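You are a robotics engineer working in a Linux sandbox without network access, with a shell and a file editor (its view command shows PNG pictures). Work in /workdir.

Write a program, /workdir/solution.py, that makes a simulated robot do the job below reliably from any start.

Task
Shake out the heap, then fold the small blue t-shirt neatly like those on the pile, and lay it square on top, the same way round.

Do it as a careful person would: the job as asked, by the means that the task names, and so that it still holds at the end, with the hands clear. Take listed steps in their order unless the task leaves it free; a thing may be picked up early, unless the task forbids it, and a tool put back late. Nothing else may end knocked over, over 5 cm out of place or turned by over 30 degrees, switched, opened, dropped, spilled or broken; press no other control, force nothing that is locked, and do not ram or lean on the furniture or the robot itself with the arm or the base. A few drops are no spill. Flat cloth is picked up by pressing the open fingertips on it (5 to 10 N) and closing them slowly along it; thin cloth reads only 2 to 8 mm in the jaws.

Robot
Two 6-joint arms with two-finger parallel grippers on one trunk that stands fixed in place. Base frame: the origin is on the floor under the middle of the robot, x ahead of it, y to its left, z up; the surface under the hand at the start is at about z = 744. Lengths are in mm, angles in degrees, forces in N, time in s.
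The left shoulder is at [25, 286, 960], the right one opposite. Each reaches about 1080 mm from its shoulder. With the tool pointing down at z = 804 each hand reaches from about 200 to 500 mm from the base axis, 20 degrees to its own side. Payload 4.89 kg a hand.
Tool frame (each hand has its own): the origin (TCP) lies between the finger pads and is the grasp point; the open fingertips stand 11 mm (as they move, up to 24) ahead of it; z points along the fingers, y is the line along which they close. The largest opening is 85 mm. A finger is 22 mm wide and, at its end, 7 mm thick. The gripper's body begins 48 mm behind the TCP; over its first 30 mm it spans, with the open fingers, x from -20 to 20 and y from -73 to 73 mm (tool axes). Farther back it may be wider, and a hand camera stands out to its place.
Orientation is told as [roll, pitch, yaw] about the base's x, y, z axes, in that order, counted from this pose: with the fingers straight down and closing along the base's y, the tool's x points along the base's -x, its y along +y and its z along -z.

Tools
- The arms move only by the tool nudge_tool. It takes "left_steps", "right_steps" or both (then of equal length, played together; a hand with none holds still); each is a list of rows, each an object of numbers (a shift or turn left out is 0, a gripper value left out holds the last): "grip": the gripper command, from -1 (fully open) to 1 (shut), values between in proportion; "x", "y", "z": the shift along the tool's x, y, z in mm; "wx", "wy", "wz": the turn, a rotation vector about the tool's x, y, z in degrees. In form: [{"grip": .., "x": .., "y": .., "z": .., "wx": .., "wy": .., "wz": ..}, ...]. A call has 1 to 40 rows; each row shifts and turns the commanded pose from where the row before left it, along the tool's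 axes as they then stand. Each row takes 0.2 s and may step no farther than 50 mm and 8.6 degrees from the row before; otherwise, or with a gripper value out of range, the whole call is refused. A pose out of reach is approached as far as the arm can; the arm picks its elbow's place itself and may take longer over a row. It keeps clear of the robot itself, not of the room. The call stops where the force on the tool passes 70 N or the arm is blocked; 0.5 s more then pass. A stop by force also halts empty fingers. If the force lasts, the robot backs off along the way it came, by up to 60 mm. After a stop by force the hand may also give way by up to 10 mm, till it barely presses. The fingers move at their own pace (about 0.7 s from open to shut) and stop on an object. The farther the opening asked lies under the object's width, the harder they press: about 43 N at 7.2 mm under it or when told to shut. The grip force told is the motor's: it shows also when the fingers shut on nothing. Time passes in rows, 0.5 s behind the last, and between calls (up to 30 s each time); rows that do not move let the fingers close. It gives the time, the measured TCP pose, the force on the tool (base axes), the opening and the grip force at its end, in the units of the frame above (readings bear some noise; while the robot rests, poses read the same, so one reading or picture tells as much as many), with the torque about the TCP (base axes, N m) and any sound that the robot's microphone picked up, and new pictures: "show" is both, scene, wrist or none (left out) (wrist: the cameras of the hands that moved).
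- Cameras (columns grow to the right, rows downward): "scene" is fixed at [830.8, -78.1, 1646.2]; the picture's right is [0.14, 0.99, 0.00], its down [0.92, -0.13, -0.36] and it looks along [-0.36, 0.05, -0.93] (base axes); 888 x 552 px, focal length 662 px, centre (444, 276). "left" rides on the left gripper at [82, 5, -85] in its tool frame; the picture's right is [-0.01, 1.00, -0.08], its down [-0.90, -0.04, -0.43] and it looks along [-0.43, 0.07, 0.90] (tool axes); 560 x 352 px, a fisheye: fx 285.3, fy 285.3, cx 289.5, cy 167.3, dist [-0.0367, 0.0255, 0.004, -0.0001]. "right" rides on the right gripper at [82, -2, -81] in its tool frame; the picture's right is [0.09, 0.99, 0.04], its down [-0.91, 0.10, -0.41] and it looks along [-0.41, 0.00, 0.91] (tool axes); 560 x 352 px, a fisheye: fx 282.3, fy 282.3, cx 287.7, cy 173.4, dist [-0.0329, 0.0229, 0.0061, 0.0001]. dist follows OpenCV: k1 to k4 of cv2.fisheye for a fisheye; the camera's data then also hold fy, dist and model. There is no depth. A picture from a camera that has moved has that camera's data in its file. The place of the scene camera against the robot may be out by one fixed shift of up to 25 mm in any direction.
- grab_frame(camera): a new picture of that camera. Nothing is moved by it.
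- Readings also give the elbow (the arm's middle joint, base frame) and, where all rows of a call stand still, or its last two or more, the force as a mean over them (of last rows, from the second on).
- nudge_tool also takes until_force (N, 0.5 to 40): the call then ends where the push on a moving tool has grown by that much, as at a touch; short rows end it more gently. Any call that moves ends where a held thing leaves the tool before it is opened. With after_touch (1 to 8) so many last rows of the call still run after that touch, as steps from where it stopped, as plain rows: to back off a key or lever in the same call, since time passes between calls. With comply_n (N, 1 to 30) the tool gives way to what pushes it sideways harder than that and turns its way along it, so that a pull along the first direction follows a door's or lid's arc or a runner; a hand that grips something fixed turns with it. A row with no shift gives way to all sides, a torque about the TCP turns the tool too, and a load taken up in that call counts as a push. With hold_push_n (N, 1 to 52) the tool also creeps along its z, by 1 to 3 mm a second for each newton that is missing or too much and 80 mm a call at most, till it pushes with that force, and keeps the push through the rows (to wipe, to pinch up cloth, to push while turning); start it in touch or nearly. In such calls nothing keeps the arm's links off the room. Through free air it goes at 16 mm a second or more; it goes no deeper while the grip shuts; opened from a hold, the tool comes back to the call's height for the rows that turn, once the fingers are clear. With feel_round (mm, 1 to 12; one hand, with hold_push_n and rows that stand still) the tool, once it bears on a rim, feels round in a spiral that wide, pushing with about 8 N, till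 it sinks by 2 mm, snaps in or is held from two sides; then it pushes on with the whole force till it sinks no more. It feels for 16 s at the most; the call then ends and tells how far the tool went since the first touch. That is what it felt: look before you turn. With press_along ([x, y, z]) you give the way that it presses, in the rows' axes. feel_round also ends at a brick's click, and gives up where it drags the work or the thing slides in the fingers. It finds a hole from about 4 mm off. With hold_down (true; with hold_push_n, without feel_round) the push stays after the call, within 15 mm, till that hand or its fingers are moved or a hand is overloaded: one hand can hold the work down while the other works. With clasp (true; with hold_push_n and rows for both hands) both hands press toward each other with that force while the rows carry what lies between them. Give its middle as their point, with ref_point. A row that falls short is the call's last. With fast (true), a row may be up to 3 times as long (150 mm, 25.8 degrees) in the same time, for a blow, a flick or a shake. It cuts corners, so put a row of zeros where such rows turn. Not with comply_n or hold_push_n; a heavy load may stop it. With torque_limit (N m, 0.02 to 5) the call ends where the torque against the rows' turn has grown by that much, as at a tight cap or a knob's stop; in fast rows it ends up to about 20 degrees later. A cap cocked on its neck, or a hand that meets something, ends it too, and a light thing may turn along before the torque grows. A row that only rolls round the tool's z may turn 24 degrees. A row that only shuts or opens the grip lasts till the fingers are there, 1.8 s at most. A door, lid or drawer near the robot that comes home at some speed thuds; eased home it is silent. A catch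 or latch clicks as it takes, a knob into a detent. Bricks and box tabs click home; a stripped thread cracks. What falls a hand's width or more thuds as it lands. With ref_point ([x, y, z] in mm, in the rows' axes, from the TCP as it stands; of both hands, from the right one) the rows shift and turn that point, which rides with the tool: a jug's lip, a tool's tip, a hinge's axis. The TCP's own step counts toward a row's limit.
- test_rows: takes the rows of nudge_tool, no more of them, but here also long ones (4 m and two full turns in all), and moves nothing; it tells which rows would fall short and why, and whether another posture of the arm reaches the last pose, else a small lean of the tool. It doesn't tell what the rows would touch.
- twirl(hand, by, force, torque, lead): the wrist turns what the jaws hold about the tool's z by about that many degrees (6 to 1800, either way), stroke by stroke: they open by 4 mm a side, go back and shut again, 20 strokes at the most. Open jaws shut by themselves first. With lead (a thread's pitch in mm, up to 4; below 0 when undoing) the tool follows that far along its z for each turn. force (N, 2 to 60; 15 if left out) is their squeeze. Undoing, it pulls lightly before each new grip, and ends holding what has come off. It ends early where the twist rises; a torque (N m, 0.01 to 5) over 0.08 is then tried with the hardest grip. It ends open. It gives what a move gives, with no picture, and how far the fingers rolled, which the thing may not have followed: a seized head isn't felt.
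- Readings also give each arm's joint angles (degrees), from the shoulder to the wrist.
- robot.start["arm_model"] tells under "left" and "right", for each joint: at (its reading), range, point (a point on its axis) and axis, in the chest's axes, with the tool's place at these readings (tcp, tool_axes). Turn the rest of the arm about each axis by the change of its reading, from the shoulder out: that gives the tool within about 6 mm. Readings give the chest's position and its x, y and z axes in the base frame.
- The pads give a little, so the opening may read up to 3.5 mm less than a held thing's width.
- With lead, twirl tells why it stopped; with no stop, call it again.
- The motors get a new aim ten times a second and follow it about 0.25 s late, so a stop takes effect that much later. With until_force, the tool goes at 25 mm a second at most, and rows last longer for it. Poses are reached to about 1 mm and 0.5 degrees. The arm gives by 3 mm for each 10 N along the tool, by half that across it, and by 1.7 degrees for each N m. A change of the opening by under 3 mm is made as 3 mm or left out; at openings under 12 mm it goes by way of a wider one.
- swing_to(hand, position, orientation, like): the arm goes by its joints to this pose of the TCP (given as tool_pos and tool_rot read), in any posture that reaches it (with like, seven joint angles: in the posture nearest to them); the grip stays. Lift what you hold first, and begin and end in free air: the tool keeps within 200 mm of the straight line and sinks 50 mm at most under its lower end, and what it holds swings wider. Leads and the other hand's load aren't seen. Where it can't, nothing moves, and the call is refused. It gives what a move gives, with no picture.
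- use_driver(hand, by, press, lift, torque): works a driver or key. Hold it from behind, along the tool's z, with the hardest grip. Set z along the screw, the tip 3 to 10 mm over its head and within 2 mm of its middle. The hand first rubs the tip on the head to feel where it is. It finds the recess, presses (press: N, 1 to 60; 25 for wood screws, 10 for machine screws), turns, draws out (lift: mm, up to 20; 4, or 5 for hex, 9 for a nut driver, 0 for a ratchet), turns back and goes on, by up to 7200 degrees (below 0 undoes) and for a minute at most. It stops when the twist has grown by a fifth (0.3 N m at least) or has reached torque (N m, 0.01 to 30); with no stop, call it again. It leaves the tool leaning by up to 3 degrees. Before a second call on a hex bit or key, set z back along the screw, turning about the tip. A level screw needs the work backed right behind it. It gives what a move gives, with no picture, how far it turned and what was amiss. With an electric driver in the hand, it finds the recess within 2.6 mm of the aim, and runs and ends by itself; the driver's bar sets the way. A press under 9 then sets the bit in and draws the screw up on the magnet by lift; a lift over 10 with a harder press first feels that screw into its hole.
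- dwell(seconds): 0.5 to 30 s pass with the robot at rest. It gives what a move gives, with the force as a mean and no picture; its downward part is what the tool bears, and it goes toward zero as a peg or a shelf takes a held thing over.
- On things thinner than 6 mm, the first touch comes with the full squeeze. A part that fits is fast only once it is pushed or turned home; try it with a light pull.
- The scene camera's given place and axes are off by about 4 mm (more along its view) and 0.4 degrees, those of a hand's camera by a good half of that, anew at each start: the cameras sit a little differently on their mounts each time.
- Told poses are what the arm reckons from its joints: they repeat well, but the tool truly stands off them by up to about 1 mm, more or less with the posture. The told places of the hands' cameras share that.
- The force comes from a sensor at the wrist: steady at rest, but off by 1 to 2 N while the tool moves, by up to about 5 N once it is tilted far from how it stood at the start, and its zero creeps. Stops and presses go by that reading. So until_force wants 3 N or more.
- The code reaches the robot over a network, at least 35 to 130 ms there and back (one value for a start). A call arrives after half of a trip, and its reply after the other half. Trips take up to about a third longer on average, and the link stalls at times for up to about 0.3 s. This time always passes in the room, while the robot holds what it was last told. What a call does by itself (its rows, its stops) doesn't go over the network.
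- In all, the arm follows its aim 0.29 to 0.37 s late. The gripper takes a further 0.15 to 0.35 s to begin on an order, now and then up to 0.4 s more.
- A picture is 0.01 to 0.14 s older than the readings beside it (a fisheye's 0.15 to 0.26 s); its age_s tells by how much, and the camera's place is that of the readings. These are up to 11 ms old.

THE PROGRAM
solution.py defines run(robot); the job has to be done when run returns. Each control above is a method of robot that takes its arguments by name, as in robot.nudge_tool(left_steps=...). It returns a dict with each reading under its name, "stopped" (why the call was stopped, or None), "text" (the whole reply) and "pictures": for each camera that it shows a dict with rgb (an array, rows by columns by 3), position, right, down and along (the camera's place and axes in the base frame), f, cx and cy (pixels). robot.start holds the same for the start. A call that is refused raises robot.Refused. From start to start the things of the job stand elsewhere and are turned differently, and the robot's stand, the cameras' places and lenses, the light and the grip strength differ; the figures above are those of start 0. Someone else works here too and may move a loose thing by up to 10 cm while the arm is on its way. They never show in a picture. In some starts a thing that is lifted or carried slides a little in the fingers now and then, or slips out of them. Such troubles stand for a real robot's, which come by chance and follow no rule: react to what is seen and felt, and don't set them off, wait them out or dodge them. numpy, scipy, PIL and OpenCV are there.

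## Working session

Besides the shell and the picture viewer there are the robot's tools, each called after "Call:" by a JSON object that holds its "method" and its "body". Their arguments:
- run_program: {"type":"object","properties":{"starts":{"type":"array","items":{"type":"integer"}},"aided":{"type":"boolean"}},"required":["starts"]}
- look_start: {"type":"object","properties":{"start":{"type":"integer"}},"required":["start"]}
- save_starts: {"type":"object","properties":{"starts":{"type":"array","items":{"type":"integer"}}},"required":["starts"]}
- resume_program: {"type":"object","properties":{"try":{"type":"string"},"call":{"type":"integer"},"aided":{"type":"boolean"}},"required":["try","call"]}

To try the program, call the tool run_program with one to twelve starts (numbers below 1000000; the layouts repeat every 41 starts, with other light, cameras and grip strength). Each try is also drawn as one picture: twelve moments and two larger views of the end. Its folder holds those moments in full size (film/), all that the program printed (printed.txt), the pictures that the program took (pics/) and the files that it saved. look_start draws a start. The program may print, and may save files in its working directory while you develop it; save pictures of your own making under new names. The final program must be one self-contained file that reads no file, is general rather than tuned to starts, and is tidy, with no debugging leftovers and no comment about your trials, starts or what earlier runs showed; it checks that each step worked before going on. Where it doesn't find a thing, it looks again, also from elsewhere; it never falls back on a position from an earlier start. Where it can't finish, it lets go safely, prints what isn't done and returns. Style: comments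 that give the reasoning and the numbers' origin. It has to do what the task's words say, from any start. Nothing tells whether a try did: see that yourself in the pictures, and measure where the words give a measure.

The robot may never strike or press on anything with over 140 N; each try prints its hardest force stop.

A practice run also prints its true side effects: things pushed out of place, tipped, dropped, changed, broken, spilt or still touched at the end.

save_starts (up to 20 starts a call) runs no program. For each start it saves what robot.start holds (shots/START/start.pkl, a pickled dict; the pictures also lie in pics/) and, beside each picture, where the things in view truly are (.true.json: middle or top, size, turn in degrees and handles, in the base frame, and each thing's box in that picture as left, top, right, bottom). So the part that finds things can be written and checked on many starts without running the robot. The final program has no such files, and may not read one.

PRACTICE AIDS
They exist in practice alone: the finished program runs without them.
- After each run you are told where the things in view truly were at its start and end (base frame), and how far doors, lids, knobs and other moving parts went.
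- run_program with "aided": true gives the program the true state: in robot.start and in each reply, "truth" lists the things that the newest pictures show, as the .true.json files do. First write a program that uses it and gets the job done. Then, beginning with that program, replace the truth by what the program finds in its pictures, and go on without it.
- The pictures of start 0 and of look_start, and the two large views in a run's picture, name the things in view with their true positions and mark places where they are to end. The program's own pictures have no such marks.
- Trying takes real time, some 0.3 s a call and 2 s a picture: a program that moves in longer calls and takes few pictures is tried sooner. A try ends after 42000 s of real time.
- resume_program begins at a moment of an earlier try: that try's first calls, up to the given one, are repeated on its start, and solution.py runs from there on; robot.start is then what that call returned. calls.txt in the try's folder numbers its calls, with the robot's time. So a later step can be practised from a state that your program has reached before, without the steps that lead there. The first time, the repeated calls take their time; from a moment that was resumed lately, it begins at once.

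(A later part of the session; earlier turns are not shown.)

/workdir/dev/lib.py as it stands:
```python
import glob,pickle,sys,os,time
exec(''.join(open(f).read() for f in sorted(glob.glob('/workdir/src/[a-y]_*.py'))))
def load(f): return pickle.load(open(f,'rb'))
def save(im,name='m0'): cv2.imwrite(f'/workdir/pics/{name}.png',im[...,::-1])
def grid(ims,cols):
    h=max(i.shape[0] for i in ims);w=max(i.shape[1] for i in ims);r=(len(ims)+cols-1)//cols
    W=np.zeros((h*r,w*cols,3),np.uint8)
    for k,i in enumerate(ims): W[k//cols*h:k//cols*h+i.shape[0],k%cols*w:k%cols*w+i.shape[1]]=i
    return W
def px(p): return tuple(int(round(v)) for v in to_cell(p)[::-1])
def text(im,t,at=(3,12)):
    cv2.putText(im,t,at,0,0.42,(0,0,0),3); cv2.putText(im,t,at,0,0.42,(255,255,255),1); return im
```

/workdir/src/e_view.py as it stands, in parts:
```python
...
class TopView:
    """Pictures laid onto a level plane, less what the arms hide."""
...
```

Call:
{"method": "run_program", "body": {"starts": [0,1,2,3,4,5,6,7,8,9,10,11], "aided": true}}

```text
start 0: the program ran to its end; ended at 190 s after 105 calls; force stops 0; side effects: none; picture: runs/006_start0/film.png
truly, at the start (base frame, mm): small blue t-shirt middle [744.0, 37.0, 779.0], its own corners (two of the hem, then the upper outer ends) [[754.0, 80.0, 746.0], [770.0, 29.0, 746.0], [745.0, -79.0, 745.0], [689.0, 81.0, 745.0]], the middle of its top edge [741.0, 7.0, 801.0], 18% lying open; guest towel middle [453.0, -498.0, 963.0], its own corners [[451.0, -349.0, 856.0], [432.0, -636.0, 860.0], [454.0, -634.0, 861.0], [472.0, -357.0, 866.0]], 7% lying open; folded small t-shirt middle [420.0, -51.0, 774.0]; folded small t-shirt middle [412.0, -49.0, 754.0]
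truly, at the end (base frame, mm): small blue t-shirt middle [638.0, 427.0, 749.0], its own corners (two of the hem, then the upper outer ends) [[431.0, 262.0, 746.0], [441.0, 571.0, 746.0], [721.0, 653.0, 754.0], [724.0, 203.0, 756.0]], the middle of its top edge [668.0, 435.0, 750.0], 72% lying open; folded small t-shirt middle [420.0, -51.0, 774.0]; folded small t-shirt middle [412.0, -49.0, 754.0]

start 1: the program crashed; ended at 89 s after 51 calls; force stops 0; side effects: none; picture: runs/006_start1/film.png
truly, at the start (base frame, mm): small blue t-shirt middle [713.0, 82.0, 774.0], its own corners (two of the hem, then the upper outer ends) [[785.0, 93.0, 746.0], [751.0, 104.0, 746.0], [665.0, 23.0, 745.0], [791.0, 13.0, 745.0]], the middle of its top edge [709.0, 59.0, 746.0], 22% lying open; guest towel middle [483.0, -454.0, 963.0], its own corners [[472.0, -306.0, 855.0], [471.0, -594.0, 860.0], [492.0, -591.0, 861.0], [493.0, -312.0, 866.0]], 7% lying open; folded small t-shirt middle [374.0, 0.0, 774.0]; folded small t-shirt middle [369.0, -6.0, 754.0]
truly, at the end (base frame, mm): small blue t-shirt middle [324.0, 315.0, 762.0], its own corners (two of the hem, then the upper outer ends) [[294.0, 490.0, 746.0], [268.0, 266.0, 746.0], [326.0, 88.0, 763.0], [337.0, 531.0, 754.0]], the middle of its top edge [417.0, 300.0, 746.0], 34% lying open
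Traceback (most recent call last):
  File "solution.py", line 632, in run
    if stage==0: spread(b,view,m,ends)
                 ~~~~~~^^^^^^^^^^^^^^^
  File "solution.py", line 606, in spread
    b.play(down[:1]); top=b.aim.copy(); low=b.shifted(H,-60*UP)
    ~~~~~~^^^^^^^^^^
  File "solution.py", line 271, in play
    raise Trouble(self.reply["stopped"] or "a hand fell short of its aim")
<run_path>.Trouble: a hand fell short of its aim

During handling of the above exception, another exception occurred:

Traceback (most recent call last):
  File "solution.py", line 642, in run
    if H: b.let_go(H); b.play([b.shifted(H,60*UP)]); b.settle()
                       ~~~~~~^^^^^^^^^^^^^^^^^^^^^^
  File "solution.py", line 271, in play
    raise Trouble(self.reply["stopped"] or "a hand fell short of its aim")
<run_path>.Trouble: a hand fell short of its aim

start 2: the program ran to its end; ended at 180 s after 105 calls; force stops 0; side effects: none; picture: runs/006_start2/film.png
truly, at the start (base frame, mm): small blue t-shirt middle [730.0, -73.0, 761.0], its own corners (two of the hem, then the upper outer ends) [[680.0, -75.0, 734.0], [729.0, -109.0, 734.0], [774.0, -151.0, 750.0], [740.0, 19.0, 734.0]], the middle of its top edge [811.0, -161.0, 742.0], 22% lying open; guest towel middle [438.0, -517.0, 952.0], its own corners [[441.0, -369.0, 844.0], [413.0, -655.0, 849.0], [435.0, -654.0, 849.0], [462.0, -377.0, 855.0]], 7% lying open; wash cloth middle [626.0, -436.0, 764.0], its own corners [[633.0, -339.0, 700.0], [598.0, -526.0, 706.0], [636.0, -527.0, 711.0], [642.0, -339.0, 717.0]], 12% lying open; hand towel middle [692.0, -587.0, 932.0], its own corners [[705.0, -447.0, 804.0], [670.0, -724.0, 810.0], [681.0, -718.0, 810.0], [711.0, -452.0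, 815.0]], 6% lying open; folded small t-shirt middle [414.0, -56.0, 763.0]; folded small t-shirt middle [407.0, -61.0, 743.0]
truly, at the end (base frame, mm): small blue t-shirt middle [629.0, 432.0, 740.0], its own corners (two of the hem, then the upper outer ends) [[449.0, 315.0, 739.0], [431.0, 569.0, 742.0], [720.0, 656.0, 743.0], [722.0, 212.0, 744.0]], the middle of its top edge [627.0, 429.0, 741.0], 65% lying open; folded small t-shirt middle [414.0, -56.0, 763.0]; folded small t-shirt middle [407.0, -61.0, 743.0]

start 3: the program ran to its end; ended at 190 s after 105 calls; force stops 0; side effects: none; picture: runs/006_start3/film.png
truly, at the start (base frame, mm): small blue t-shirt middle [768.0, 41.0, 777.0], its own corners (two of the hem, then the upper outer ends) [[847.0, 43.0, 747.0], [775.0, 37.0, 747.0], [722.0, 141.0, 747.0], [820.0, -37.0, 747.0]], the middle of its top edge [685.0, 67.0, 750.0], 20% lying open; guest towel middle [502.0, -482.0, 965.0], its own corners [[494.0, -334.0, 857.0], [487.0, -621.0, 861.0], [509.0, -619.0, 862.0], [516.0, -340.0, 867.0]], 7% lying open; hand towel middle [760.0, -533.0, 944.0], its own corners [[763.0, -393.0, 817.0], [748.0, -671.0, 822.0], [759.0, -665.0, 823.0], [770.0, -397.0, 828.0]], 6% lying open; wash cloth middle [684.0, -388.0, 777.0], its own corners [[684.0, -290.0, 713.0], [662.0, -479.0, 719.0], [700.0, -478.0, 723.0], [693.0, -290.0, 729.0]], 12% lying open; folded small t-shirt middle [381.0, -41.0, 775.0]; folded small t-shirt middle [375.0, -47.0, 755.0]
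truly, at the end (base frame, mm): small blue t-shirt middle [658.0, 459.0, 753.0], its own corners (two of the hem, then the upper outer ends) [[517.0, 639.0, 747.0], [462.0, 330.0, 747.0], [713.0, 221.0, 747.0], [747.0, 637.0, 759.0]], the middle of its top edge [625.0, 449.0, 751.0], 60% lying open; folded small t-shirt middle [381.0, -41.0, 775.0]; folded small t-shirt middle [375.0, -47.0, 755.0]
truly, parts that move: brown gift box right inner wall turns from 90 (shut) to 0 (open) degrees: 0 at the start, 0 to 0 on the way, 0 at the end

start 4: the program ran to its end; ended at 193 s after 105 calls; force stops 0; side effects: none; picture: runs/006_start4/film.png
truly, at the start (base frame, mm): small blue t-shirt middle [739.0, 133.0, 775.0], its own corners (two of the hem, then the upper outer ends) [[661.0, 127.0, 745.0], [732.0, 138.0, 745.0], [791.0, 37.0, 744.0], [683.0, 209.0, 744.0]], the middle of its top edge [824.0, 113.0, 748.0], 21% lying open; guest towel middle [501.0, -424.0, 962.0], its own corners [[484.0, -277.0, 854.0], [495.0, -564.0, 859.0], [516.0, -560.0, 860.0], [506.0, -282.0, 865.0]], 7% lying open; hand towel middle [762.0, -459.0, 942.0], its own corners [[756.0, -319.0, 815.0], [758.0, -598.0, 820.0], [768.0, -591.0, 821.0], [763.0, -323.0, 826.0]], 6% lying open; wash cloth middle [676.0, -319.0, 774.0], its own corners [[671.0, -222.0, 711.0], [661.0, -411.0, 717.0], [699.0, -408.0, 721.0], [679.0, -220.0, 727.0]], 12% lying open; face flannel middle [846.0, -543.0, 1236.0], its own corners [[840.0, -418.0, 1168.0], [833.0, -665.0, 1171.0], [861.0, -662.0, 1175.0], [851.0, -418.0, 1177.0]], 11% lying open; folded small t-shirt middle [432.0, 24.0, 773.0]
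truly, at the end (base frame, mm): small blue t-shirt middle [653.0, 455.0, 750.0], its own corners (two of the hem, then the upper outer ends) [[494.0, 608.0, 749.0], [460.0, 314.0, 753.0], [717.0, 220.0, 749.0], [714.0, 638.0, 766.0]], the middle of its top edge [620.0, 449.0, 751.0], 60% lying open; folded small t-shirt middle [432.0, 24.0, 773.0]

start 5: the program ran to its end; ended at 205 s after 121 calls; force stops 0; side effects: none; picture: runs/006_start5/film.png
truly, at the start (base frame, mm): small blue t-shirt middle [782.0, 85.0, 775.0], its own corners (two of the hem, then the upper outer ends) [[734.0, 104.0, 747.0], [738.0, 80.0, 751.0], [831.0, 8.0, 745.0], [694.0, 74.0, 745.0]], the middle of its top edge [813.0, 87.0, 746.0], 18% lying open; folded small t-shirt middle [445.0, -3.0, 774.0]; folded small t-shirt middle [440.0, -9.0, 754.0]; guest towel middle [575.0, -459.0, 963.0], its own corners [[550.0, -313.0, 856.0], [577.0, -599.0, 860.0], [598.0, -594.0, 861.0], [572.0, -317.0, 866.0]], 7% lying open
truly, at the end (base frame, mm): small blue t-shirt middle [647.0, 448.0, 751.0], its own corners (two of the hem, then the upper outer ends) [[462.0, 596.0, 749.0], [443.0, 291.0, 754.0], [711.0, 213.0, 748.0], [714.0, 674.0, 773.0]], the middle of its top edge [638.0, 456.0, 751.0], 67% lying open; folded small t-shirt middle [445.0, -3.0, 774.0]

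start 6: the program ran to its end; ended at 185 s after 105 calls; force stops 0; side effects: none; picture: runs/006_start6/film.png
truly, at the start (base frame, mm): small blue t-shirt middle [748.0, 152.0, 771.0], its own corners (two of the hem, then the upper outer ends) [[670.0, 142.0, 741.0], [741.0, 155.0, 741.0], [804.0, 57.0, 741.0], [688.0, 225.0, 741.0]], the middle of its top edge [833.0, 135.0, 745.0], 21% lying open; guest towel middle [533.0, -415.0, 959.0], its own corners [[510.0, -268.0, 851.0], [532.0, -555.0, 856.0], [553.0, -550.0, 856.0], [531.0, -273.0, 861.0]], 7% lying open; folded small t-shirt middle [410.0, 43.0, 770.0]; folded small t-shirt middle [409.0, 34.0, 749.0]
truly, at the end (base frame, mm): small blue t-shirt middle [623.0, 426.0, 745.0], its own corners (two of the hem, then the upper outer ends) [[420.0, 558.0, 742.0], [431.0, 254.0, 746.0], [716.0, 212.0, 748.0], [747.0, 584.0, 749.0]], the middle of its top edge [644.0, 437.0, 747.0], 68% lying open; folded small t-shirt middle [410.0, 43.0, 770.0]

start 7: the program ran to its end; ended at 177 s after 105 calls; force stops 0; side effects: none; picture: runs/006_start7/film.png
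truly, at the start (base frame, mm): small blue t-shirt middle [796.0, 142.0, 774.0], its own corners (two of the hem, then the upper outer ends) [[873.0, 156.0, 744.0], [803.0, 139.0, 744.0], [735.0, 234.0, 744.0], [859.0, 73.0, 744.0]], the middle of its top edge [710.0, 155.0, 748.0], 20% lying open; guest towel middle [614.0, -416.0, 962.0], its own corners [[584.0, -271.0, 854.0], [621.0, -556.0, 859.0], [642.0, -550.0, 859.0], [605.0, -274.0, 864.0]], 7% lying open; folded small t-shirt middle [453.0, 37.0, 773.0]; folded small t-shirt middle [446.0, 32.0, 753.0]
truly, at the end (base frame, mm): small blue t-shirt middle [673.0, 442.0, 750.0], its own corners (two of the hem, then the upper outer ends) [[560.0, 633.0, 749.0], [465.0, 335.0, 748.0], [716.0, 205.0, 744.0], [756.0, 621.0, 752.0]], the middle of its top edge [631.0, 435.0, 750.0], 60% lying open

start 8: the program ran to its end; ended at 180 s after 105 calls; force stops 0; side effects: none; picture: runs/006_start8/film.png
truly, at the start (base frame, mm): small blue t-shirt middle [735.0, 168.0, 773.0], its own corners (two of the hem, then the upper outer ends) [[801.0, 134.0, 739.0], [786.0, 169.0, 739.0], [735.0, 258.0, 739.0], [813.0, 170.0, 739.0]], the middle of its top edge [685.0, 208.0, 764.0], 17% lying open; guest towel middle [547.0, -389.0, 957.0], its own corners [[522.0, -242.0, 849.0], [549.0, -529.0, 853.0], [570.0, -523.0, 854.0], [543.0, -246.0, 859.0]], 7% lying open; folded small t-shirt middle [417.0, 64.0, 767.0]; folded small t-shirt middle [411.0, 59.0, 747.0]
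truly, at the end (base frame, mm): small blue t-shirt middle [655.0, 456.0, 746.0], its own corners (two of the hem, then the upper outer ends) [[465.0, 314.0, 748.0], [493.0, 601.0, 746.0], [720.0, 671.0, 751.0], [724.0, 218.0, 743.0]], the middle of its top edge [639.0, 457.0, 745.0], 61% lying open; folded small t-shirt middle [417.0, 64.0, 767.0]

start 9: the program ran to its end; ended at 178 s after 105 calls; force stops 0; side effects: none; picture: runs/006_start9/film.png
truly, at the start (base frame, mm): small blue t-shirt middle [780.0, 129.0, 780.0], its own corners (two of the hem, then the upper outer ends) [[773.0, 86.0, 747.0], [753.0, 135.0, 747.0], [769.0, 245.0, 746.0], [838.0, 90.0, 746.0]], the middle of its top edge [780.0, 159.0, 802.0], 19% lying open; guest towel middle [535.0, -402.0, 964.0], its own corners [[521.0, -255.0, 857.0], [527.0, -542.0, 861.0], [548.0, -538.0, 862.0], [542.0, -260.0, 867.0]], 7% lying open; folded small t-shirt middle [488.0, 42.0, 775.0]; folded small t-shirt middle [480.0, 39.0, 755.0]
truly, at the end (base frame, mm): small blue t-shirt middle [645.0, 433.0, 754.0], its own corners (two of the hem, then the upper outer ends) [[491.0, 299.0, 762.0], [472.0, 570.0, 758.0], [709.0, 666.0, 752.0], [719.0, 198.0, 750.0]], the middle of its top edge [628.0, 436.0, 754.0], 60% lying open

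start 10: the program ran to its end; ended at 184 s after 105 calls; force stops 0; side effects: none; picture: runs/006_start10/film.png
truly, at the start (base frame, mm): small blue t-shirt middle [757.0, 111.0, 777.0], its own corners (two of the hem, then the upper outer ends) [[764.0, 155.0, 744.0], [784.0, 105.0, 744.0], [769.0, -4.0, 743.0], [699.0, 150.0, 743.0]], the middle of its top edge [757.0, 81.0, 799.0], 18% lying open; folded small t-shirt middle [538.0, -1.0, 772.0]; folded small t-shirt middle [530.0, 1.0, 752.0]; guest towel middle [517.0, -448.0, 961.0], its own corners [[501.0, -300.0, 854.0], [509.0, -588.0, 858.0], [530.0, -584.0, 859.0], [523.0, -305.0, 864.0]], 7% lying open
truly, at the end (base frame, mm): small blue t-shirt middle [641.0, 417.0, 751.0], its own corners (two of the hem, then the upper outer ends) [[457.0, 263.0, 752.0], [472.0, 526.0, 745.0], [726.0, 642.0, 759.0], [724.0, 215.0, 754.0]], the middle of its top edge [642.0, 429.0, 751.0], 65% lying open

start 11: the program ran to its end; ended at 204 s after 105 calls; force stops 0; side effects: none; picture: runs/006_start11/film.png
truly, at the start (base frame, mm): small blue t-shirt middle [756.0, 8.0, 775.0], its own corners (two of the hem, then the upper outer ends) [[664.0, 63.0, 748.0], [803.0, -45.0, 747.0], [859.0, -98.0, 756.0], [745.0, 117.0, 747.0]], the middle of its top edge [856.0, -33.0, 748.0], 23% lying open; guest towel middle [458.0, -475.0, 965.0], its own corners [[452.0, -326.0, 857.0], [441.0, -614.0, 862.0], [462.0, -611.0, 863.0], [473.0, -333.0, 868.0]], 7% lying open; hand towel middle [715.0, -529.0, 945.0], its own corners [[720.0, -389.0, 817.0], [701.0, -667.0, 823.0], [711.0, -661.0, 823.0], [726.0, -394.0, 828.0]], 6% lying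 open; wash cloth middle [640.0, -383.0, 777.0], its own corners [[642.0, -285.0, 714.0], [618.0, -474.0, 719.0], [656.0, -473.0, 724.0], [651.0, -285.0, 730.0]], 12% lying open
truly, at the end (base frame, mm): small blue t-shirt middle [631.0, 368.0, 754.0], its own corners (two of the hem, then the upper outer ends) [[423.0, 254.0, 748.0], [450.0, 549.0, 748.0], [718.0, 572.0, 762.0], [733.0, 210.0, 776.0]], the middle of its top edge [643.0, 350.0, 752.0], 67% lying open; folded small t-shirt middle [386.0, -32.0, 776.0]; folded small t-shirt middle [381.0, -37.0, 756.0]
```

```bash
cd /workdir; for d in runs/006*; do echo $d $(tail -n 3 $d/log.txt | head -1 | cut -c1-24); grep -h -E "TROUBLE|width|table" $d/log.txt | cut -c1-150; done
```

```text
runs/006_start0 [2030s] clk 185.5 n=16
[21s] table 744.3000731081065 airer [[386.0, -258.0, 1297.0], [806.0, -214.0, 1297.0]] 77.294716
[904s] width 433.1638774312802 486.01342549613213 [[-0.2, -2.4, -0.7], [0.0, 1.9, -0.1]]
[1405s] width 397.4345542187848 442.4899033455146 [[-0.1, -2.5, -0.6], [0.2, 3.2, -0.7]]
[1854s] width 410.4735232196318 427.6618590661534 [[-0.3, -2.9, -0.8], [0.4, 3.4, -0.2]]
runs/006_start1 [730s] TROUBLE a hand fe
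[21s] table 744.1 airer [[402.0, -215.0, 1297.0], [822.0, -173.0, 1297.0]] 84.629166
[712s] width 424.99425402301233 474.54356846605776 [[0.3, -2.9, -0.8], [-0.5, 3.1, -0.5]]
[730s] TROUBLE a hand fell short of its aim
runs/006_start10 [1859s] clk 180.1 n=17
[19s] table 742.4000365540811 airer [[430.0, -209.0, 1295.0], [850.0, -171.0, 1295.0]] 95.96726
[822s] width 428.7194166367436 481.1215466632699 [[0.0, -3.0, -1.4], [0.8, 2.0, 0.0]]
[1170s] width 401.68544198178637 434.8423879241815 [[0.0, -2.8, -0.8], [0.2, 2.2, -0.6]]
[1671s] width 406.36915555158185 417.53203863097326 [[0.4, -3.8, -0.2], [0.9, 3.5, 0.2]]
runs/006_start11 [2144s] clk 199.6 n=16
[21s] table 745.6 airer [[394.0, -204.0, 1299.0], [814.0, -248.0, 1299.0]] 99.08621
[836s] width 437.89203913744086 469.81959474110334 [[0.0, -1.9, 0.2], [0.3, 1.9, -0.5]]
[1404s] width 433.11338047734716 499.5436176497144 [[0.2, -2.9, 0.3], [0.2, 2.7, 0.1]]
[2015s] width 326.2429728569734 362.57907965945986 [[0.4, -2.4, -0.5], [0.2, 2.5, 0.0]]
runs/006_start2 [1615s] clk 176.6 n=16
[20s] table 733.000146216213 airer [[380.0, -254.0, 1286.0], [800.0, -298.0, 1286.0]] 84.73476
[696s] width 367.07106581225855 405.4861011566629 [[0.0, -2.4, 0.2], [0.8, 2.4, 0.0]]
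[1065s] width 365.02867009828793 411.22805229443003 [[0.1, -2.1, -0.7], [0.2, 2.1, 0.1]]
[1475s] width 424.2907527828656 446.6208890677196 [[0.0, -1.1, -0.3], [0.1, 2.0, -0.8]]
runs/006_start3 [2118s] clk 185.9 n=16
[21s] table 745.9000365540811 airer [[423.0, -217.0, 1299.0], [845.0, -215.0, 1299.0]] 99.46045
[933s] width 388.91949415893924 427.8950445991855 [[-0.3, -2.8, -0.2], [-0.4, 2.7, -0.4]]
[1437s] width 364.1358231513756 445.32606043485777 [[-0.2, -2.2, -0.2], [-0.2, 2.0, -0.4]]
[1989s] width 368.04696175822886 407.47337441447416 [[-0.1, -2.4, -0.3], [0.0, 2.1, -0.2]]
runs/006_start4 [2139s] clk 188.8 n=16
[19s] table 743.200146216213 airer [[409.0, -203.0, 1296.0], [819.0, -101.0, 1296.0]] 75.21979
[994s] width 396.61551525323665 433.0853026901096 [[-0.2, -3.0, -1.0], [-0.3, 3.0, -0.3]]
[1521s] width 369.8027419906925 408.7676252313779 [[-0.4, -1.7, 0.1], [0.5, 2.2, -0.1]]
[2008s] width 372.3160920284454 407.8903954883474 [[-0.2, -2.5, -0.4], [0.3, 2.6, 0.0]]
runs/006_start5 [1992s] clk 200.6 n=16
[19s] table 744.4000731081065 airer [[470.0, -207.0, 1297.0], [890.0, -165.0, 1297.0]] 81.63858
[1061s] width 427.73611430753374 474.0327321186423 [[-0.5, -1.7, -0.5], [0.5, 2.0, -0.2]]
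[1438s] width 425.5329453436747 477.03695635079623 [[0.4, -2.5, -0.9], [0.6, 2.1, -0.7]]
[1868s] width 421.94409389799796 446.85705540354155 [[0.2, -3.3, -0.8], [0.9, 3.2, -0.4]]
runs/006_start6 [2011s] clk 181.2 n=16
[18s] table 739.5000365540811 airer [[422.0, -171.0, 1293.0], [842.0, -129.0, 1293.0]] 72.2746
[937s] width 380.61268697399413 431.92279987023016 [[0.3, -2.5, -0.1], [0.1, 1.6, -0.1]]
[1388s] width 363.9115979081506 416.3511218921563 [[0.0, -1.6, -0.2], [0.3, 1.8, 0.2]]
[1857s] width 351.33812246073114 374.3205720179081 [[-0.3, -3.4, -0.4], [-0.2, 3.4, -0.4]]
runs/006_start7 [2040s] clk 173.3 n=16
[19s] table 742.6000731081066 airer [[504.0, -188.0, 1296.0], [920.0, -112.0, 1296.0]] 99.84667
[801s] width 386.36356216621357 428.39531635082886 [[0.0, -2.4, -0.2], [0.1, 2.0, -0.5]]
[1267s] width 376.96105375997473 439.4856350830005 [[0.4, -2.9, -0.1], [0.4, 1.7, -0.8]]
[1857s] width 361.09958340928193 386.23621541134037 [[0.1, -2.8, 0.0], [0.0, 2.3, -0.5]]
runs/006_start8 [1887s] clk 176.3 n=16
[20s] table 737.5 airer [[447.0, -165.0, 1290.0], [857.0, -67.0, 1290.0]] 85.141235
[732s] width 430.7297281562603 471.15961172518854 [[0.2, -2.5, -0.4], [-0.6, 2.1, -0.1]]
[1084s] width 398.5395015590405 450.21202171295744 [[0.2, -2.0, 0.2], [0.2, 1.3, -0.5]]
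[1687s] width 386.07965435448085 434.4279031036892 [[0.3, -2.6, -0.1], [-0.2, 1.4, -0.1]]
runs/006_start9 [1703s] clk 174.0 n=16
[18s] table 745.300146216213 airer [[453.0, -134.0, 1298.0], [875.0, -134.0, 1298.0]] 84.743515
[777s] width 420.0937554502252 442.6457912388827 [[-0.4, -2.4, -0.5], [-0.3, 3.5, -0.8]]
[1137s] width 371.12932564102255 415.463966879559 [[-0.5, -1.8, -0.6], [-0.6, 2.7, -1.0]]
[1539s] width 407.48050925343927 452.30682746634517 [[-0.5, -2.2, -0.3], [-0.4, 3.1, -0.3]]
```

```bash
cd /workdir/dev; cat > stages.py <<'EOF'
from lib import *
def crop(im,x0=250,x1=880,y0=130,y1=830):
    a,b=px([x0,y0]),px([x1,y1]); return np.ascontiguousarray(im[a[1]:b[1],a[0]:b[0]])
def tile(f,marks=True):
    d=load(f);v=TopView(d['shots'],d['table']+4);im=v.rgb.copy();t=d['truth'].get('shirt')
    if t and marks:
        for p,c in zip(t['own_corners']+[t['neck']],[(255,0,0),(255,0,255),(255,255,0),(255,255,255),(0,255,0)]): cv2.circle(im,px(p),2,c,-1)
    return text(crop(im),f.split('runs/')[1][:-4]+(' %.2f'%t['lies_open'] if t else ''))
if __name__=='__main__':
    ims=[];n=int(sys.argv[2]);skip=int(sys.argv[3])
    for r in sys.argv[4:]:
        T=[tile(f) for f in sorted(glob.glob(f'/workdir/runs/{r}/d*_look.pkl'))[skip:]][-n:]
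        ims+=T+[T[0]*0]*(n-len(T))
    save(grid(ims,n),sys.argv[1])
EOF
python3 stages.py m0 4 1 006_start{0,2,3,4,5}; python3 stages.py m1 4 1 006_start{6,8,9,10,11}; cut -c1-210 ../runs/006_start1/log.txt | tail -n 22 | grep -v own_c
```

```text
[45s] clk 35.4 n=2  L [799.6, 14.6, 762.2, -0.1, -0.0, 55.3] F[0.2, -0.6, -0.2] w39.7 
[199s] clk 43.5 n=8 {'hold_push_n': 7} L [800.3, 14.9, 746.3, -0.1, 0.2, 55.3] F[-1.2, -0.1, 7.6] w4.9 
[264s] clk 47.5 n=16  L [559.2, 329.9, 1282.8, -0.1, 0.1, 55.3] F[-0.1, -0.2, -1.1] w4.3 
[295s] clk 49.9 n=8 {'fast': True} L [559.8, 330.2, 1282.5, -0.1, 0.2, 55.3] F[-0.3, -0.8, -0.5] w4.3 
[368s] clk 54.4 n=18  L [489.3, 759.7, 752.4, -0.1, -0.0, 55.3] F[0.0, -0.8, 0.4] w4.3 
[387s] clk 55.8 n=1  L [489.5, 760.4, 752.4, -0.2, 0.1, 55.3] F[-0.6, -0.3, 0.1] w30.5 
[393s] clk 57.0 n=2  L [489.2, 759.8, 822.0, -0.2, 0.1, 55.3] F[-0.3, -0.7, -0.6] w30.5 
[395s] clk 59.8 n=10  L [549.4, 479.9, 1082.6, -23.9, -0.1, -0.1] F[1.4, -0.8, -0.6] w85.3 
[399s] clk 62.5 n=4  L [607.3, 480.2, 1111.4, 3.9, -0.0, -0.1] F[0.3, -0.9, -0.4] w85.3 
[402s] spread [[493.0, 757.0], [491.0, 332.0]] 6.476004674777461
[407s] clk 70.0 n=22  L [493.3, 757.3, 812.1, -0.0, -0.3, 171.0] F[0.6, -0.2, -0.4] w40.0 R [490.4, 332.1, 813.8, 0.0, 0.1, -2.0] F[-0.1, 0.3, 0.2] w39.7 
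[414s] clk 71.1 n=2  L [492.8, 756.8, 756.6, -0.0, -0.2, 170.9] F[0.1, -0.6, 0.3] w40.0 R [490.6, 331.9, 758.0, 0.0, 0.2, -2.0] F[-0.4, 0.3, 0.3] w39.7 
[589s] clk 79.3 n=7 {'hold_push_n': 7} L [493.0, 756.3, 747.0, -0.0, -0.3, 171.2] F[1.0, -2.6, 7.1] w5.1 R [490.3, 333.6, 748.7, 0.3, 0.5, -1.9] F[0.5, 3.3, 6.8] w6.5 
[657s] clk 82.3 n=11  L [320.1, 653.4, 1153.1, -0.3, 0.1, 171.2] F[-0.2, -1.2, -0.9] w2.7 R [319.5, 227.6, 1151.5, 0.7, -0.8, -2.0] F[-0.2, 0.4, -0.3] w2.4 
[695s] clk 84.5 n=8 {'until_force': 3} L [320.0, 676.3, 1153.6, -0.3, 0.0, 171.2] F[0.5, -3.0, -1.0] w2.7 R [318.8, 201.5, 1151.6, 0.7, -0.6, -2.0] F[-0.6, 3.4, -0.4] w2.4 stopped in row 8 (right hand): the for
[712s] width 424.99425402301233 474.54356846605776 [[0.3, -2.9, -0.8], [-0.5, 3.1, -0.5]]
[712s] short 0.04496255625656431
[730s] clk 86.5 n=1  L [320.2, 686.4, 1154.3, -2.8, 1.7, 171.8] F[0.4, -5.1, -0.9] w2.7 R [318.8, 202.1, 1151.7, 0.6, -0.5, -1.9] F[-0.2, 4.7, -0.4] w2.4 
[730s] TROUBLE a hand fell short of its aim
[760s] clk 88.3 n=1  L [320.7, 686.8, 1154.0, -2.8, 1.8, 171.8] F[0.2, -0.3, -0.5] w30.0 R [318.3, 201.7, 1151.7, 0.7, -0.3, -1.9] F[0.1, 0.1, -0.3] w29.7 
[771s] clk 89.3 n=2  L [319.9, 687.1, 1184.4, -2.8, 1.8, 171.8] F[1.0, -0.4, 0.4] w30.0 R [318.3, 201.7, 1156.8, 0.5, -0.8, -1.9] F[0.0, -0.1, -0.2] w29.7 
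```

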